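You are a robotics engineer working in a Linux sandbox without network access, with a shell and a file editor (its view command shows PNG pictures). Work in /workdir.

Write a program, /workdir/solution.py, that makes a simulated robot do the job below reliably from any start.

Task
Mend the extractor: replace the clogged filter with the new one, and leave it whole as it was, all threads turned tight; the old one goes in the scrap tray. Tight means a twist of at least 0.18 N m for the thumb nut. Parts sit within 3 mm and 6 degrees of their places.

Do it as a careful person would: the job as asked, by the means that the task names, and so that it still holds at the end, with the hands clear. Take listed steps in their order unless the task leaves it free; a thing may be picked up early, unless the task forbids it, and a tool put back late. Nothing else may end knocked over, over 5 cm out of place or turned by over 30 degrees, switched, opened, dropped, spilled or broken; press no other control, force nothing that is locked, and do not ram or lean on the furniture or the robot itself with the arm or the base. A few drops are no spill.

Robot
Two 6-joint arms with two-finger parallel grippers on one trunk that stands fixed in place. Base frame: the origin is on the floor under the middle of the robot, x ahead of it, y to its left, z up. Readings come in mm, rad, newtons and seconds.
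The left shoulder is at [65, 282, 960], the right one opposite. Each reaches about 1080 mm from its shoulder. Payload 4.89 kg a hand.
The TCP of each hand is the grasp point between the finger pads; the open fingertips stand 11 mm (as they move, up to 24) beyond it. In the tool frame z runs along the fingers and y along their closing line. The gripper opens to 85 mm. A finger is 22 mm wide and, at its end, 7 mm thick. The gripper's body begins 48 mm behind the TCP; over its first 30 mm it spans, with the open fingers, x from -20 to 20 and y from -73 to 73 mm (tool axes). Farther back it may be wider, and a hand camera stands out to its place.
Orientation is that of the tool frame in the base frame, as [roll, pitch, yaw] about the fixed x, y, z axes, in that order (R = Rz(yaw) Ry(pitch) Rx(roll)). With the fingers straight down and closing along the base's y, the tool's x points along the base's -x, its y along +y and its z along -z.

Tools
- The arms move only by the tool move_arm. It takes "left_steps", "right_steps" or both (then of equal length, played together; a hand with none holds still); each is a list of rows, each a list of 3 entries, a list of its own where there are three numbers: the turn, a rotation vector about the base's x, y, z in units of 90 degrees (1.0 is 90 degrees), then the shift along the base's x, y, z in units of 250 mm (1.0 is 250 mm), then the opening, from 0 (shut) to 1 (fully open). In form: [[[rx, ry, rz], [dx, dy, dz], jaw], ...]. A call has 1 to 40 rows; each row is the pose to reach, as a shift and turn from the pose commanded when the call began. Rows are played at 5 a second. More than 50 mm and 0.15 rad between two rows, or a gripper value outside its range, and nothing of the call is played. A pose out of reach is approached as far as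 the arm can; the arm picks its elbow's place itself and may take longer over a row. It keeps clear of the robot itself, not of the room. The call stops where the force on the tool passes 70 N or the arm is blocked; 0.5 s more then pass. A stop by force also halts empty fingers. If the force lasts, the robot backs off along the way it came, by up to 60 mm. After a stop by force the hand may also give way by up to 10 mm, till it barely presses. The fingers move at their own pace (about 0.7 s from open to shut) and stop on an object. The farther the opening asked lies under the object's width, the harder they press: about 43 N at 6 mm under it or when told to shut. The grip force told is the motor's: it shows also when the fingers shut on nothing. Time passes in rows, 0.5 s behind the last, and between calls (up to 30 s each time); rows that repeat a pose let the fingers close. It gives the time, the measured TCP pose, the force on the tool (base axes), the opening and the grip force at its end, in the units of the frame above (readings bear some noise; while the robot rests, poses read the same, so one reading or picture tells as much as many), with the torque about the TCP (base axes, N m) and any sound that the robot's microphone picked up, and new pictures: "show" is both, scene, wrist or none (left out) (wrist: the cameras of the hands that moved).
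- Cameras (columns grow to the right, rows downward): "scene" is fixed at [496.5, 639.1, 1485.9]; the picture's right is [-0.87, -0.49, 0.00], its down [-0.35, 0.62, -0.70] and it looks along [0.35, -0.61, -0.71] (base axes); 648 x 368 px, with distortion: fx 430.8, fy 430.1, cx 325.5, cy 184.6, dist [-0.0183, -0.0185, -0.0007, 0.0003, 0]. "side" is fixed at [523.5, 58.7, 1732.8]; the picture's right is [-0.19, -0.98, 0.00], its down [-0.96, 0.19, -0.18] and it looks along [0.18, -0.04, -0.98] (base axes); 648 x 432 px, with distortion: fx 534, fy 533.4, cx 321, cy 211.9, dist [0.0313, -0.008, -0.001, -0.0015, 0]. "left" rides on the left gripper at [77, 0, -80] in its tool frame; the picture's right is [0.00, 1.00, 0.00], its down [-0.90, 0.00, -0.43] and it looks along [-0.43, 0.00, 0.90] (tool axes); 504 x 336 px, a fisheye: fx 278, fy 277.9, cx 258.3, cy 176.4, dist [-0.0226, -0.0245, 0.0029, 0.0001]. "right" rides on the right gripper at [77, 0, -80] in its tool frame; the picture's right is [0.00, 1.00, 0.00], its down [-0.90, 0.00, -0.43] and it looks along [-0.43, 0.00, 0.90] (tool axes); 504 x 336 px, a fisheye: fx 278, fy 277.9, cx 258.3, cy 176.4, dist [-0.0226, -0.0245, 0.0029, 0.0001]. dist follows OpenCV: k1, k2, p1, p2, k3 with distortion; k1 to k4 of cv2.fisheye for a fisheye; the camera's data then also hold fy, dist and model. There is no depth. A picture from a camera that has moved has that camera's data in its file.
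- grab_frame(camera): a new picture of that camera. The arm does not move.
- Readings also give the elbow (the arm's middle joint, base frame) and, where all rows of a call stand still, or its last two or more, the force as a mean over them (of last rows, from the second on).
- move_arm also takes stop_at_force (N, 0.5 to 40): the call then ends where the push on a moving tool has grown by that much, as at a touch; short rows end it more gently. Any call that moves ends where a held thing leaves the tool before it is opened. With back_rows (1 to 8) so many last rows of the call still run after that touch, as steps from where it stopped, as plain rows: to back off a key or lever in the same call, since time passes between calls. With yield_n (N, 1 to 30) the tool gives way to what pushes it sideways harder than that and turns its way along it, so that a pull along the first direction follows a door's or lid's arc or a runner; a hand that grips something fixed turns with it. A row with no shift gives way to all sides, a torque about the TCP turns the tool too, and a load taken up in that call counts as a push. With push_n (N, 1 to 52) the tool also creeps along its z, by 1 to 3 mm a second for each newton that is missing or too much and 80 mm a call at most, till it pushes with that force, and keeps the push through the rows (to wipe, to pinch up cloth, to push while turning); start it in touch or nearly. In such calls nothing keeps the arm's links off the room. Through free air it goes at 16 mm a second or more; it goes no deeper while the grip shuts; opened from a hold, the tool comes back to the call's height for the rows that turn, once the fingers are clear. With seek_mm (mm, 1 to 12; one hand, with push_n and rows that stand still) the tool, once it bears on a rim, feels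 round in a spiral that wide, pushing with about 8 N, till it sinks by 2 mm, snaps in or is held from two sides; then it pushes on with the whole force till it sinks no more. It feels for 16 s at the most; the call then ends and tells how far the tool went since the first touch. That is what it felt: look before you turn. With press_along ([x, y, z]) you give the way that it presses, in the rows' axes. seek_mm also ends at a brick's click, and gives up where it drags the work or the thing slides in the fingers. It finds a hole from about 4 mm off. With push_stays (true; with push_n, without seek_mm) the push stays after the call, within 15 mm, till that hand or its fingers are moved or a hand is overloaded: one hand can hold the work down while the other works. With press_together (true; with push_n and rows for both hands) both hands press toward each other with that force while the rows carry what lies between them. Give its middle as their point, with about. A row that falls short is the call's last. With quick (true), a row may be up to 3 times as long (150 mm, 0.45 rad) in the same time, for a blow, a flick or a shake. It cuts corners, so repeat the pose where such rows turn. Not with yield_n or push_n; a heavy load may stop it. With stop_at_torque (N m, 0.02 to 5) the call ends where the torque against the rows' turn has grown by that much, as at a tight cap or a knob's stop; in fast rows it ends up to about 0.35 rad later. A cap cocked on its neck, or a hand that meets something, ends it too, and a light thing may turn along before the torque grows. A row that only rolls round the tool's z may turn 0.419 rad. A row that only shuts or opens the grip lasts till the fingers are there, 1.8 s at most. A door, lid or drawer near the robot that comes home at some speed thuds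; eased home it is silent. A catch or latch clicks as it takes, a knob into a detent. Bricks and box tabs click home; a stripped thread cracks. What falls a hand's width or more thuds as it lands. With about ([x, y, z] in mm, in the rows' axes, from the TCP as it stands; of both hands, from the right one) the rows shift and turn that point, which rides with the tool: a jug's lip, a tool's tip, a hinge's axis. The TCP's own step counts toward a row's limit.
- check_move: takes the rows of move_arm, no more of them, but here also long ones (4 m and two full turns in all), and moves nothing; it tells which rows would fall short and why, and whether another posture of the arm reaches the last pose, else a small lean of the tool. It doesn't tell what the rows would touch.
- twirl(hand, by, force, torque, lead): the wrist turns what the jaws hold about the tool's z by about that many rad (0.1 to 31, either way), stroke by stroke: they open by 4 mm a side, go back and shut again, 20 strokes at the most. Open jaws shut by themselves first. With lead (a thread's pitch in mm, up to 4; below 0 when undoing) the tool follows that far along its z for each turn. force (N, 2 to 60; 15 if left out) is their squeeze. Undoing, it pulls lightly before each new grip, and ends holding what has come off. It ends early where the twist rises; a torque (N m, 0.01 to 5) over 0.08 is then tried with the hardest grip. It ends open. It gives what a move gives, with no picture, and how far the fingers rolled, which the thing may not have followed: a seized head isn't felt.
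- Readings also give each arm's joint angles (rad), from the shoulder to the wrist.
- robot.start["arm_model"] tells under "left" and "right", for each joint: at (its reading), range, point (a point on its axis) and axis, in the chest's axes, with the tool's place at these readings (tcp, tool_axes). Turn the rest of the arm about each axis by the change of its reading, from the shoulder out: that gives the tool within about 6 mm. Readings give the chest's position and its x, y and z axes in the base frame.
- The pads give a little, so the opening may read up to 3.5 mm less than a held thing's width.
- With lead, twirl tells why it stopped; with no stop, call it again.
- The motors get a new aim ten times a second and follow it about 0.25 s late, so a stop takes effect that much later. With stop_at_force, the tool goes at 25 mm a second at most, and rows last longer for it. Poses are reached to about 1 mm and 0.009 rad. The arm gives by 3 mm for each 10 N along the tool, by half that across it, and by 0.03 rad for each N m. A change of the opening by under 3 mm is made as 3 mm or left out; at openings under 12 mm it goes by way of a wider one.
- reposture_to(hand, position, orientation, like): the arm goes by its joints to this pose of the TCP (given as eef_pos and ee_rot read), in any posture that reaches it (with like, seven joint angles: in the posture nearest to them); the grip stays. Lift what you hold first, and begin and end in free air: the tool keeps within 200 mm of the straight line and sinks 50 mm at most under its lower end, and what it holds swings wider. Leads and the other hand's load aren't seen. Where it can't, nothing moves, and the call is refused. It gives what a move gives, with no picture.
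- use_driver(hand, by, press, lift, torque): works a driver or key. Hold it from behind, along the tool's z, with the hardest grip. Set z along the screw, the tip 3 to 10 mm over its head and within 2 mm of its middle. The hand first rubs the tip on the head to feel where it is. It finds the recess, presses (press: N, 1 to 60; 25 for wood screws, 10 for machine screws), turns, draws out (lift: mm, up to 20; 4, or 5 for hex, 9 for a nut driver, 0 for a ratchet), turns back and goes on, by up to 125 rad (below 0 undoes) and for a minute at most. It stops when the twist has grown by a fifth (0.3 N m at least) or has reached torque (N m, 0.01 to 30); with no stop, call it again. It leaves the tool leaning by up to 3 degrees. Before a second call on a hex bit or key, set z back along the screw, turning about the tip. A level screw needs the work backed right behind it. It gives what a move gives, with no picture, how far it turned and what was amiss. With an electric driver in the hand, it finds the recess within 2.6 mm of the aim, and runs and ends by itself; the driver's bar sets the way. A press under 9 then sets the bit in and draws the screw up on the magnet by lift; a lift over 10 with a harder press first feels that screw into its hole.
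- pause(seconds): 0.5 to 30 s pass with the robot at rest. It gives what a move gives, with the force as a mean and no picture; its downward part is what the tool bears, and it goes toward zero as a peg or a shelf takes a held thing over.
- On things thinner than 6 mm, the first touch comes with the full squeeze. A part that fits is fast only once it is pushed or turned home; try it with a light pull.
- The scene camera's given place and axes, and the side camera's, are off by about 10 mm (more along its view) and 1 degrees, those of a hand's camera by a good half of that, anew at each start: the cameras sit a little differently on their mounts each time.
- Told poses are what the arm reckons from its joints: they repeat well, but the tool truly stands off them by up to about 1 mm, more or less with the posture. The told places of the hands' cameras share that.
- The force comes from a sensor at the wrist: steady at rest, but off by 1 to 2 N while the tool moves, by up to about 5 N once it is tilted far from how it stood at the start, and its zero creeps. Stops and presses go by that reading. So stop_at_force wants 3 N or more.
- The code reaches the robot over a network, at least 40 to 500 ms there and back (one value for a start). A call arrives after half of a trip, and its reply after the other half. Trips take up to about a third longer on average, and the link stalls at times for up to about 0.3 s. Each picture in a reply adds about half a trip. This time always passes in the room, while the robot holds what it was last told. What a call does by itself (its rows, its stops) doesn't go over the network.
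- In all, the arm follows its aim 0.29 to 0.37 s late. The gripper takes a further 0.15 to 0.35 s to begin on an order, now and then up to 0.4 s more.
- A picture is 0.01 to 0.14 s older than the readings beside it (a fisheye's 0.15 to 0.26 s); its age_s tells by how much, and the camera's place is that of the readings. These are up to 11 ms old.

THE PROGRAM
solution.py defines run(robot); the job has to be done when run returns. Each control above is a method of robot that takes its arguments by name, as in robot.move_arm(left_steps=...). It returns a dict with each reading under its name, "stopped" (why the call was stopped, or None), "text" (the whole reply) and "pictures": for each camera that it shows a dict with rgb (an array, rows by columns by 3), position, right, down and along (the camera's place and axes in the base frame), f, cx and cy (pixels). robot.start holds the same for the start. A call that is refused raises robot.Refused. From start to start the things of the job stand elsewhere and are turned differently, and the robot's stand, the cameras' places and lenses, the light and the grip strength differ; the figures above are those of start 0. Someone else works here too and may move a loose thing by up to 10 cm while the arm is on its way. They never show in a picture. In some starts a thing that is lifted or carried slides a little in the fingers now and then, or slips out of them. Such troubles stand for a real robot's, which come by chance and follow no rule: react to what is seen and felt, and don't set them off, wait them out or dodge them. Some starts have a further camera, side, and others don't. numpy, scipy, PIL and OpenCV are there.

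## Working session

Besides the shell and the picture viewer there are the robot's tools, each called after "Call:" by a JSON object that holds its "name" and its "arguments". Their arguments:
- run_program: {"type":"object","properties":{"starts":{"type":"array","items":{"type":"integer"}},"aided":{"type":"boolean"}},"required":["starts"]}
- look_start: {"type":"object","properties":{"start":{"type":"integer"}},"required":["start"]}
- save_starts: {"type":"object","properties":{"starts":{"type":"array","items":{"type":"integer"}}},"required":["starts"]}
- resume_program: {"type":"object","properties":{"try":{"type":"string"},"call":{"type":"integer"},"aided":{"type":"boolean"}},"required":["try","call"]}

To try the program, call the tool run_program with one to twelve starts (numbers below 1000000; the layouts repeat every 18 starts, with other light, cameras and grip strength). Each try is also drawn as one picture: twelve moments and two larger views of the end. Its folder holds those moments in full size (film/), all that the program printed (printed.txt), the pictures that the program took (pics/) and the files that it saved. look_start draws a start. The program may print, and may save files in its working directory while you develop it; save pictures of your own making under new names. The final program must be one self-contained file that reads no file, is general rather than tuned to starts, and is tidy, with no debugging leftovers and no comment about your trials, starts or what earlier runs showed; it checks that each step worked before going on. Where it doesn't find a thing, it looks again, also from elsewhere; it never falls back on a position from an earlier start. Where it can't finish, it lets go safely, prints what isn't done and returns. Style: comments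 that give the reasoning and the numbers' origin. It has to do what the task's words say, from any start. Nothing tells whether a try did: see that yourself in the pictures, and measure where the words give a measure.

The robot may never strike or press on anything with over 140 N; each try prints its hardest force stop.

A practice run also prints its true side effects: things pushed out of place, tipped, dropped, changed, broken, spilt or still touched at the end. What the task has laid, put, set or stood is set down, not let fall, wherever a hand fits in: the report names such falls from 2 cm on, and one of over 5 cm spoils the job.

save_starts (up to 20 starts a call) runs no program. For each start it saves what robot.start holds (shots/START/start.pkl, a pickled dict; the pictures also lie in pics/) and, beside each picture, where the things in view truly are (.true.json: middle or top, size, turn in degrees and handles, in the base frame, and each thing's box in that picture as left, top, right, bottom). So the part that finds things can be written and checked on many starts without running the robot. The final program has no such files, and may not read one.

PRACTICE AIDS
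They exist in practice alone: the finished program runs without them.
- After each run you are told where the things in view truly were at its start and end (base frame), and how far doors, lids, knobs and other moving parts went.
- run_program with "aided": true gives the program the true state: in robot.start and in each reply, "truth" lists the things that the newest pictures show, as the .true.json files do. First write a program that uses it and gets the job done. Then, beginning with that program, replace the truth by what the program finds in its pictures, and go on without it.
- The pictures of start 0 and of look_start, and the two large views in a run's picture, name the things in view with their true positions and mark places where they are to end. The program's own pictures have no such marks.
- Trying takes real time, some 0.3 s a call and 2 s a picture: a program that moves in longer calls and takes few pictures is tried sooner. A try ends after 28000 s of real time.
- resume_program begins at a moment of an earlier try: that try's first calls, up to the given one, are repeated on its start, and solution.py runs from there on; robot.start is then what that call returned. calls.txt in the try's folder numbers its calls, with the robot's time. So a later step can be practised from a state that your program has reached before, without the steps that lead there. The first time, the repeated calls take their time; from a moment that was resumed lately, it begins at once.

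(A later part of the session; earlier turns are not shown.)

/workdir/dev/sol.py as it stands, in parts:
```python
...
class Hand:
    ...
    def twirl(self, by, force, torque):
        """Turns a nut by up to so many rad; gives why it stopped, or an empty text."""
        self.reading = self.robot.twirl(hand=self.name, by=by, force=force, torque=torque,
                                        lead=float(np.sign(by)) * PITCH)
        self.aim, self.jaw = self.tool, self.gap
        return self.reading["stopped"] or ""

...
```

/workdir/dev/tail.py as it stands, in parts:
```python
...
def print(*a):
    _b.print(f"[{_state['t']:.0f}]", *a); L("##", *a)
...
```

Call:
{"name": "run_program", "arguments": {"starts": [3025,3026,3027,3028,3029,3030,3031,3032,3033,3034,3035,3036]}}

```text
start 3025: the program ran to its end; ended at 1406 s after 294 calls; force stops 0; side effects: none; picture: runs/034_start3025/film.png
truly, at the start (base frame, mm): new filter middle [818.0, 280.0, 753.0], turned 91.0 degrees; filter grille middle [807.0, 80.0, 832.0], turned -90.0 degrees; thumb nut middle [807.0, 146.0, 831.0], turned -90.0 degrees; thumb nut middle [807.0, 15.0, 831.0], turned -90.0 degrees; clogged filter middle [807.0, 80.0, 803.0], turned -90.0 degrees; scrap tray top [842.0, -145.0, 744.0], turned -90.0 degrees; scrap tray middle [842.0, -145.0, 754.0], turned -90.0 degrees
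truly, at the end (base frame, mm): new filter middle [806.0, 80.0, 803.0], turned 90.0 degrees; filter grille middle [807.0, 80.0, 832.0], turned -90.0 degrees; thumb nut middle [807.0, 146.0, 831.0], turned 56.0 degrees; thumb nut middle [807.0, 15.0, 831.0], turned 54.0 degrees; clogged filter middle [841.0, -146.0, 757.0], turned -90.0 degrees; scrap tray top [842.0, -145.0, 744.0], turned -90.0 degrees
done: find the extractor
done: calibrate the left camera
done: calibrate the right camera
done: find the scrap tray
done: find the new filter
done: take off the first thumb nut
done: take off the second thumb nut
done: take off the grille
done: put the clogged filter in the scrap tray
done: fit the new filter
done: fit the grille
done: fit and tighten the first thumb nut
  setback: the fingers didn't get hold of the thumb nut
done: fit and tighten the second thumb nut

start 3026: the program ran to its end; ended at 1256 s after 270 calls; force stops 0; side effects: none; picture: runs/034_start3026/film.png
truly, at the start (base frame, mm): new filter middle [894.0, 344.0, 753.0], turned -178.0 degrees; filter grille middle [857.0, 80.0, 832.0], turned -90.0 degrees; thumb nut middle [857.0, 146.0, 831.0], turned -90.0 degrees; thumb nut middle [857.0, 15.0, 831.0], turned -90.0 degrees; clogged filter middle [857.0, 80.0, 803.0], turned -90.0 degrees; scrap tray top [892.0, -145.0, 744.0], turned -90.0 degrees
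truly, at the end (base frame, mm): new filter middle [857.0, 80.0, 803.0], turned 90.0 degrees; filter grille middle [858.0, 80.0, 832.0], turned -90.0 degrees; thumb nut middle [857.0, 146.0, 831.0], turned -126.0 degrees; thumb nut middle [857.0, 15.0, 831.0], turned -118.0 degrees; clogged filter middle [892.0, -145.0, 757.0], turned -90.0 degrees; scrap tray top [892.0, -145.0, 744.0], turned -90.0 degrees
done: find the extractor
done: calibrate the left camera
done: calibrate the right camera
done: find the scrap tray
done: find the new filter
done: take off the first thumb nut
done: take off the second thumb nut
done: take off the grille
done: put the clogged filter in the scrap tray
  setback: the new filter is no longer where it was seen
done: fit the new filter
done: fit the grille
done: fit and tighten the first thumb nut
done: fit and tighten the second thumb nut

start 3027: the program ran to its end; ended at 1405 s after 263 calls; force stops 0; side effects: none; picture: runs/034_start3027/film.png
truly, at the start (base frame, mm): new filter middle [864.0, 281.0, 753.0], turned -173.0 degrees; filter grille middle [807.0, 80.0, 832.0], turned -90.0 degrees; thumb nut middle [807.0, 146.0, 831.0], turned -90.0 degrees; thumb nut middle [807.0, 15.0, 831.0], turned -90.0 degrees; clogged filter middle [807.0, 80.0, 803.0], turned -90.0 degrees; scrap tray top [842.0, -145.0, 744.0], turned -90.0 degrees
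truly, at the end (base frame, mm): new filter middle [807.0, 80.0, 803.0], turned 90.0 degrees; filter grille middle [807.0, 80.0, 832.0], turned -90.0 degrees; thumb nut middle [807.0, 146.0, 831.0], turned 62.0 degrees; thumb nut middle [807.0, 15.0, 831.0], turned -115.0 degrees; clogged filter middle [843.0, -145.0, 757.0], turned -90.0 degrees; scrap tray top [842.0, -145.0, 744.0], turned -90.0 degrees
done: find the extractor
done: calibrate the left camera
done: calibrate the right camera
done: find the scrap tray
done: find the new filter
done: take off the first thumb nut
done: take off the second thumb nut
done: take off the grille
done: put the clogged filter in the scrap tray
done: fit the new filter
done: fit the grille
done: fit and tighten the first thumb nut
done: fit and tighten the second thumb nut

start 3028: the program ran to its end; ended at 1506 s after 288 calls; force stops 0; side effects: none; picture: runs/034_start3028/film.png
truly, at the start (base frame, mm): new filter middle [785.0, 223.0, 753.0], turned 83.0 degrees; filter grille middle [857.0, -20.0, 832.0], turned -90.0 degrees; thumb nut middle [857.0, 46.0, 831.0], turned -90.0 degrees; thumb nut middle [857.0, -85.0, 831.0], turned -90.0 degrees; clogged filter middle [857.0, -20.0, 803.0], turned -90.0 degrees; scrap tray top [892.0, -245.0, 744.0], turned -90.0 degrees
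truly, at the end (base frame, mm): new filter middle [857.0, -20.0, 803.0], turned 90.0 degrees; filter grille middle [858.0, -20.0, 832.0], turned -90.0 degrees; thumb nut middle [857.0, 45.0, 831.0], turned 60.0 degrees; thumb nut middle [857.0, -85.0, 831.0], turned -95.0 degrees; clogged filter middle [892.0, -245.0, 757.0], turned -90.0 degrees; scrap tray top [892.0, -245.0, 744.0], turned -90.0 degrees
done: find the extractor
done: calibrate the left camera
done: calibrate the right camera
done: find the scrap tray
done: find the new filter
done: take off the first thumb nut
done: take off the second thumb nut
done: take off the grille
done: put the clogged filter in the scrap tray
done: fit the new filter
done: fit the grille
done: fit and tighten the first thumb nut
  setback: the thumb nut slipped out of the fingers
done: fit and tighten the second thumb nut

start 3029: the program ran to its end; ended at 1332 s after 267 calls; force stops 0; side effects: none; picture: runs/034_start3029/film.png
truly, at the start (base frame, mm): new filter middle [757.0, 252.0, 753.0], turned 165.0 degrees; filter grille middle [807.0, 30.0, 832.0], turned -90.0 degrees; thumb nut middle [807.0, 96.0, 831.0], turned -90.0 degrees; thumb nut middle [807.0, -35.0, 831.0], turned -90.0 degrees; clogged filter middle [807.0, 30.0, 803.0], turned -90.0 degrees; scrap tray top [842.0, -195.0, 744.0], turned -90.0 degrees; scrap tray middle [842.0, -195.0, 754.0], turned -90.0 degrees
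truly, at the end (base frame, mm): new filter middle [808.0, 30.0, 803.0], turned 90.0 degrees; filter grille middle [807.0, 30.0, 832.0], turned -90.0 degrees; thumb nut middle [807.0, 96.0, 831.0], turned 12.0 degrees; thumb nut middle [807.0, -36.0, 831.0], turned -123.0 degrees; clogged filter middle [841.0, -195.0, 757.0], turned -90.0 degrees; scrap tray top [842.0, -195.0, 744.0], turned -90.0 degrees
done: find the extractor
done: calibrate the left camera
done: calibrate the right camera
done: find the scrap tray
done: find the new filter
done: take off the first thumb nut
done: take off the second thumb nut
done: take off the grille
done: put the clogged filter in the scrap tray
done: fit the new filter
done: fit the grille
done: fit and tighten the first thumb nut
done: fit and tighten the second thumb nut

start 3030: the program ran to its end; ended at 1446 s after 271 calls; force stops 0; side effects: none; picture: runs/034_start3030/film.png
truly, at the start (base frame, mm): new filter middle [738.0, 211.0, 753.0], turned -108.0 degrees; filter grille middle [807.0, 30.0, 832.0], turned -90.0 degrees; thumb nut middle [807.0, 96.0, 831.0], turned -90.0 degrees; thumb nut middle [807.0, -35.0, 831.0], turned -90.0 degrees; clogged filter middle [807.0, 30.0, 803.0], turned -90.0 degrees; scrap tray top [842.0, -195.0, 744.0], turned -90.0 degrees
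truly, at the end (base frame, mm): new filter middle [807.0, 30.0, 803.0], turned -90.0 degrees; filter grille middle [808.0, 30.0, 832.0], turned -90.0 degrees; thumb nut middle [807.0, 95.0, 831.0], turned -120.0 degrees; thumb nut middle [807.0, -36.0, 831.0], turned 57.0 degrees; clogged filter middle [841.0, -195.0, 757.0], turned -90.0 degrees; scrap tray top [842.0, -195.0, 744.0], turned -90.0 degrees
done: find the extractor
done: calibrate the left camera
done: calibrate the right camera
done: find the scrap tray
done: find the new filter
done: take off the first thumb nut
done: take off the second thumb nut
done: take off the grille
done: put the clogged filter in the scrap tray
done: fit the new filter
done: fit the grille
done: fit and tighten the first thumb nut
done: fit and tighten the second thumb nut

start 3031: the program ran to its end; ended at 1278 s after 263 calls; force stops 0; side effects: none; picture: runs/034_start3031/film.png
truly, at the start (base frame, mm): new filter middle [800.0, 335.0, 753.0], turned 104.0 degrees; filter grille middle [857.0, 80.0, 832.0], turned -90.0 degrees; thumb nut middle [857.0, 146.0, 831.0], turned -90.0 degrees; thumb nut middle [857.0, 15.0, 831.0], turned -90.0 degrees; clogged filter middle [857.0, 80.0, 803.0], turned -90.0 degrees; scrap tray top [892.0, -145.0, 744.0], turned -90.0 degrees
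truly, at the end (base frame, mm): new filter middle [857.0, 80.0, 803.0], turned 90.0 degrees; filter grille middle [857.0, 79.0, 832.0], turned -90.0 degrees; thumb nut middle [857.0, 146.0, 831.0], turned 57.0 degrees; thumb nut middle [857.0, 15.0, 831.0], turned 60.0 degrees; clogged filter middle [891.0, -145.0, 757.0], turned -90.0 degrees; scrap tray top [892.0, -145.0, 744.0], turned -90.0 degrees
done: find the extractor
done: calibrate the left camera
done: calibrate the right camera
done: find the scrap tray
done: find the new filter
done: take off the first thumb nut
done: take off the second thumb nut
done: take off the grille
done: put the clogged filter in the scrap tray
done: fit the new filter
done: fit the grille
done: fit and tighten the first thumb nut
done: fit and tighten the second thumb nut

start 3032: the program ran to its end; ended at 1315 s after 261 calls; force stops 0; side effects: none; picture: runs/034_start3032/film.png
truly, at the start (base frame, mm): new filter middle [781.0, 346.0, 753.0], turned -22.0 degrees; filter grille middle [807.0, 130.0, 832.0], turned -90.0 degrees; thumb nut middle [807.0, 196.0, 831.0], turned -90.0 degrees; thumb nut middle [807.0, 65.0, 831.0], turned -90.0 degrees; clogged filter middle [807.0, 130.0, 803.0], turned -90.0 degrees; scrap tray top [842.0, -95.0, 744.0], turned -90.0 degrees
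truly, at the end (base frame, mm): new filter middle [808.0, 130.0, 803.0], turned -90.0 degrees; filter grille middle [807.0, 130.0, 832.0], turned -90.0 degrees; thumb nut middle [807.0, 196.0, 831.0], turned -125.0 degrees; thumb nut middle [807.0, 65.0, 831.0], turned -118.0 degrees; clogged filter middle [841.0, -96.0, 757.0], turned -90.0 degrees; scrap tray top [842.0, -95.0, 744.0], turned -90.0 degrees
done: find the extractor
done: calibrate the left camera
done: calibrate the right camera
done: find the scrap tray
done: find the new filter
done: take off the first thumb nut
done: take off the second thumb nut
done: take off the grille
done: put the clogged filter in the scrap tray
done: fit the new filter
done: fit the grille
done: fit and tighten the first thumb nut
done: fit and tighten the second thumb nut

start 3033: the program ran to its end; ended at 1460 s after 272 calls; force stops 0; side effects: none; picture: runs/034_start3033/film.png
truly, at the start (base frame, mm): new filter middle [720.0, 339.0, 753.0], turned 82.0 degrees; filter grille middle [807.0, 130.0, 832.0], turned -90.0 degrees; thumb nut middle [807.0, 196.0, 831.0], turned -90.0 degrees; thumb nut middle [807.0, 65.0, 831.0], turned -90.0 degrees; clogged filter middle [807.0, 130.0, 803.0], turned -90.0 degrees; scrap tray top [842.0, -95.0, 744.0], turned -90.0 degrees
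truly, at the end (base frame, mm): new filter middle [807.0, 130.0, 803.0], turned 90.0 degrees; filter grille middle [807.0, 130.0, 832.0], turned -90.0 degrees; thumb nut middle [807.0, 196.0, 831.0], turned -124.0 degrees; thumb nut middle [807.0, 65.0, 831.0], turned 3.0 degrees; clogged filter middle [841.0, -95.0, 757.0], turned -90.0 degrees; scrap tray top [842.0, -95.0, 744.0], turned -90.0 degrees
done: find the extractor
done: calibrate the left camera
done: calibrate the right camera
done: find the scrap tray
done: find the new filter
done: take off the first thumb nut
done: take off the second thumb nut
done: take off the grille
done: put the clogged filter in the scrap tray
  setback: the new filter is no longer where it was seen
done: fit the new filter
done: fit the grille
done: fit and tighten the first thumb nut
done: fit and tighten the second thumb nut

start 3034: the program ran to its end; ended at 1481 s after 291 calls; force stops 0; side effects: none; picture: runs/034_start3034/film.png
truly, at the start (base frame, mm): new filter middle [799.0, 148.0, 753.0], turned 129.0 degrees; filter grille middle [857.0, -70.0, 832.0], turned -90.0 degrees; thumb nut middle [857.0, -4.0, 831.0], turned -90.0 degrees; thumb nut middle [857.0, -135.0, 831.0], turned -90.0 degrees; clogged filter middle [857.0, -70.0, 803.0], turned -90.0 degrees; scrap tray top [892.0, -295.0, 744.0], turned -90.0 degrees; scrap tray middle [892.0, -295.0, 754.0], turned -90.0 degrees
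truly, at the end (base frame, mm): new filter middle [857.0, -70.0, 803.0], turned 90.0 degrees; filter grille middle [858.0, -70.0, 832.0], turned -90.0 degrees; thumb nut middle [857.0, -4.0, 831.0], turned -126.0 degrees; thumb nut middle [857.0, -135.0, 831.0], turned 65.0 degrees; clogged filter middle [892.0, -295.0, 757.0], turned -90.0 degrees; scrap tray top [892.0, -295.0, 744.0], turned -90.0 degrees
done: find the extractor
done: calibrate the left camera
done: calibrate the right camera
done: find the scrap tray
done: find the new filter
done: take off the first thumb nut
done: take off the second thumb nut
  setback: the grille slipped out of the fingers
done: take off the grille
done: put the clogged filter in the scrap tray
done: fit the new filter
done: fit the grille
done: fit and tighten the first thumb nut
done: fit and tighten the second thumb nut

start 3035: the program ran to its end; ended at 1268 s after 261 calls; force stops 0; side effects: none; picture: runs/034_start3035/film.png
truly, at the start (base frame, mm): new filter middle [785.0, 269.0, 753.0], turned -28.0 degrees; filter grille middle [857.0, 80.0, 832.0], turned -90.0 degrees; thumb nut middle [857.0, 146.0, 831.0], turned -90.0 degrees; thumb nut middle [857.0, 15.0, 831.0], turned -90.0 degrees; clogged filter middle [857.0, 80.0, 803.0], turned -90.0 degrees; scrap tray top [892.0, -145.0, 744.0], turned -90.0 degrees; scrap tray middle [892.0, -145.0, 754.0], turned -90.0 degrees
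truly, at the end (base frame, mm): new filter middle [857.0, 80.0, 803.0], turned -90.0 degrees; filter grille middle [857.0, 80.0, 832.0], turned -90.0 degrees; thumb nut middle [857.0, 146.0, 831.0], turned -124.0 degrees; thumb nut middle [857.0, 15.0, 831.0], turned -118.0 degrees; clogged filter middle [893.0, -146.0, 757.0], turned -90.0 degrees; scrap tray top [892.0, -145.0, 744.0], turned -90.0 degrees
done: find the extractor
done: calibrate the left camera
done: calibrate the right camera
done: find the scrap tray
done: find the new filter
done: take off the first thumb nut
done: take off the second thumb nut
done: take off the grille
done: put the clogged filter in the scrap tray
done: fit the new filter
done: fit the grille
done: fit and tighten the first thumb nut
done: fit and tighten the second thumb nut

start 3036: the program ran to its end; ended at 1267 s after 259 calls; force stops 0; side effects: none; picture: runs/034_start3036/film.png
truly, at the start (base frame, mm): new filter middle [830.0, 177.0, 753.0], turned 74.0 degrees; filter grille middle [857.0, -20.0, 832.0], turned -90.0 degrees; thumb nut middle [857.0, 46.0, 831.0], turned -90.0 degrees; thumb nut middle [857.0, -85.0, 831.0], turned -90.0 degrees; clogged filter middle [857.0, -20.0, 803.0], turned -90.0 degrees; scrap tray top [892.0, -245.0, 744.0], turned -90.0 degrees; scrap tray middle [892.0, -245.0, 754.0], turned -90.0 degrees
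truly, at the end (base frame, mm): new filter middle [857.0, -20.0, 803.0], turned 90.0 degrees; filter grille middle [857.0, -20.0, 832.0], turned -90.0 degrees; thumb nut middle [857.0, 45.0, 831.0], turned 59.0 degrees; thumb nut middle [857.0, -86.0, 831.0], turned -124.0 degrees; clogged filter middle [892.0, -245.0, 757.0], turned -90.0 degrees; scrap tray top [892.0, -245.0, 744.0], turned -90.0 degrees
done: find the extractor
done: calibrate the left camera
done: calibrate the right camera
done: find the scrap tray
done: find the new filter
done: take off the first thumb nut
done: take off the second thumb nut
done: take off the grille
done: put the clogged filter in the scrap tray
done: fit the new filter
done: fit the grille
done: fit and tighten the first thumb nut
done: fit and tighten the second thumb nut
```

```bash
cd /workdir && grep -n twirl runs/034_start3036/calls.txt | tail -3; cat > solution.py <<'E'
def run(robot):
    print("the program's own last twirl:", robot.start["stopped"])
    name = min(("left", "right"), key=lambda n: robot.start[n + "_eef_pos"][2])
    def nuts():
        g = robot.grab_frame(camera=name)
        return [(t["centre"], t["yaw"]) for t in g.get("truth", []) if "nut" in t["name"]]
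    print("before", nuts())
    for by in (1.5, -1.5):
        r = robot.twirl(hand=name, by=by, force=20, torque=0.2, lead=1.0 if by > 0 else -1.0)
        print(by, r["stopped"], nuts())
E
```

```text
251:251 1157.2 s twirl
253:253 1222.4 s twirl
255:255 1260.3 s twirl
```

View /workdir/runs/034_start3034/film.png

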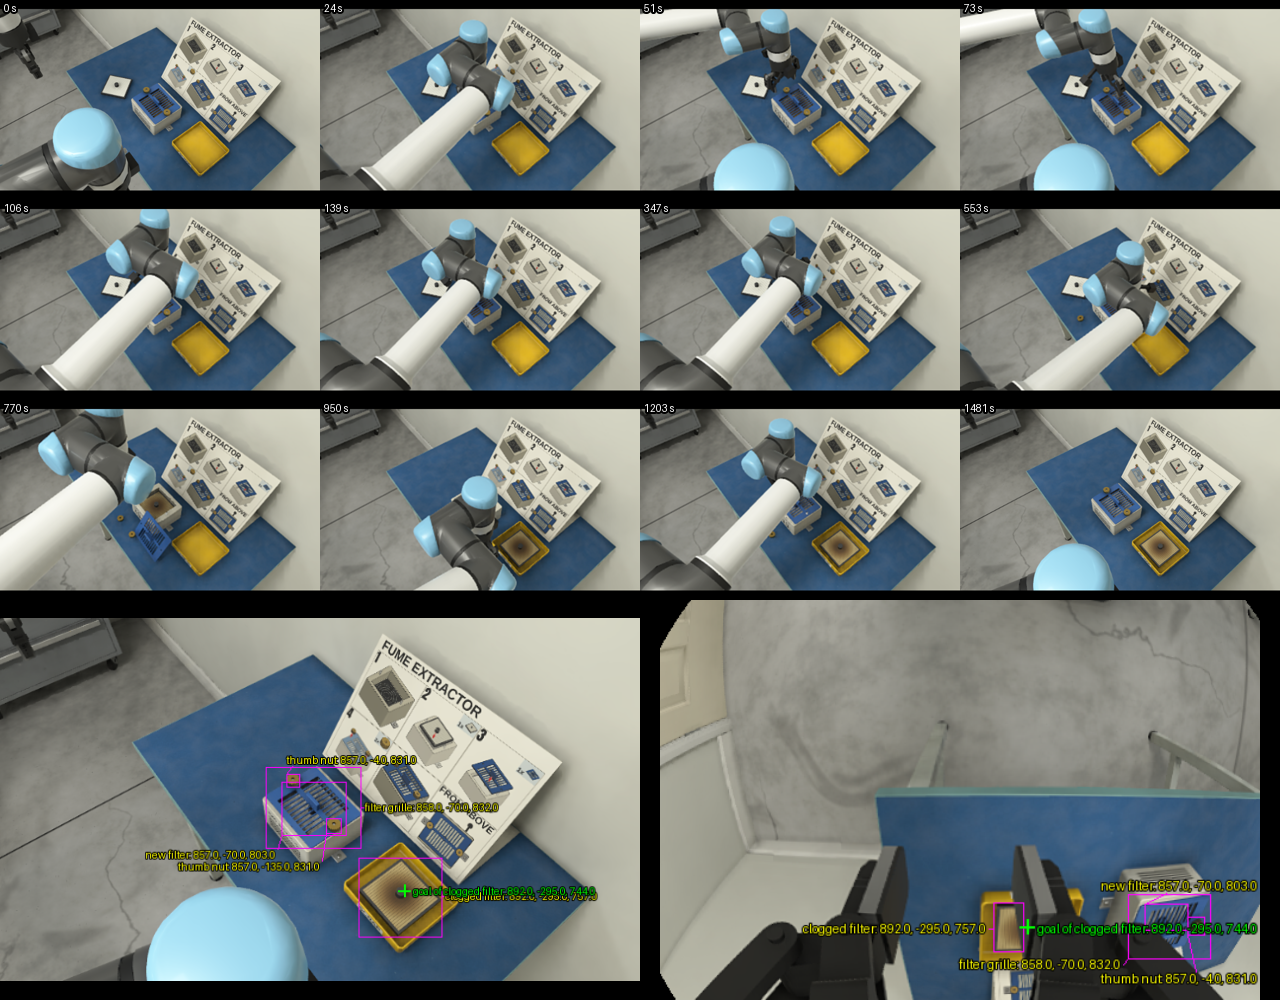

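Call:
{"name": "resume_program", "arguments": {"try": "034_start3036", "call": 255, "aided": true}}

```text
start 3036: the program ran to its end; ended at 1287 s after 5 calls; force stops 0; side effects: none; picture: runs/035_start3036/film.png
truly, at the start (base frame, mm): new filter middle [830.0, 177.0, 753.0], turned 74.0 degrees; filter grille middle [857.0, -20.0, 832.0], turned -90.0 degrees; thumb nut middle [857.0, 46.0, 831.0], turned -90.0 degrees; thumb nut middle [857.0, -85.0, 831.0], turned -90.0 degrees; clogged filter middle [857.0, -20.0, 803.0], turned -90.0 degrees; scrap tray top [892.0, -245.0, 744.0], turned -90.0 degrees; scrap tray middle [892.0, -245.0, 754.0], turned -90.0 degrees
truly, at the end (base frame, mm): new filter middle [857.0, -20.0, 803.0], turned 90.0 degrees; filter grille middle [857.0, -20.0, 832.0], turned -90.0 degrees; thumb nut middle [857.0, 46.0, 831.0], turned 59.0 degrees; thumb nut middle [857.0, -85.0, 831.0], turned -119.0 degrees; clogged filter middle [892.0, -245.0, 757.0], turned -90.0 degrees; scrap tray top [892.0, -245.0, 744.0], turned -90.0 degrees; scrap tray middle [892.0, -245.0, 754.0], turned -90.0 degrees; extractor leaflet middle [1087.0, -64.0, 873.0], turned -91.0 degrees
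the program's own last twirl: the twist at the wrist rose to the torque asked for
before [([857.0, 45.0, 831.0], 59.0), ([857.0, -86.0, 831.0], -124.0)]
1.5 the twist at the wrist rose to the torque asked for [([857.0, 45.0, 831.0], 59.0), ([857.0, -86.0, 831.0], -125.0)]
-1.5 the twist at the wrist rose to the torque asked for [([857.0, 46.0, 831.0], 59.0), ([857.0, -85.0, 831.0], -119.0)]
```

```bash
cd /workdir && cp dev/sol_v9.py solution.py && cmp solution.py runs/034_start3025/solution.py && echo "identical to the tested file" && python -m py_compile solution.py && grep -c -i "truth\|open(\|pickle" solution.py; wc -l solution.py; for r in 034 027 033; do echo "run $r"; grep -h setback runs/${r}_*/printed.txt | sort | uniq -c; echo "starts with slips: $(grep -l slipped runs/${r}_*/printed.txt | wc -l)"; done
```

```text
identical to the tested file
0
1348 solution.py
run 034
      1   setback: the fingers didn't get hold of the thumb nut
      1   setback: the grille slipped out of the fingers
      2   setback: the new filter is no longer where it was seen
      1   setback: the thumb nut slipped out of the fingers
starts with slips: 2
run 027
      1   setback: the fingers didn't get hold of the thumb nut
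      1   setback: the grille is no longer where it was seen
      2   setback: the grille slipped out of the fingers
      1   setback: the thumb nut doesn't come off
      4   setback: the thumb nut slipped out of the fingers
starts with slips: 3
run 033
      2   setback: the clogged filter slipped out of the fingers
      2   setback: the grille isn't to be seen
      1   setback: the grille slipped out of the fingers
      2   setback: the new filter is no longer where it was seen
      1   setback: the new filter slipped out of the fingers
      3   setback: the thumb nut slipped out of the fingers
starts with slips: 3
```

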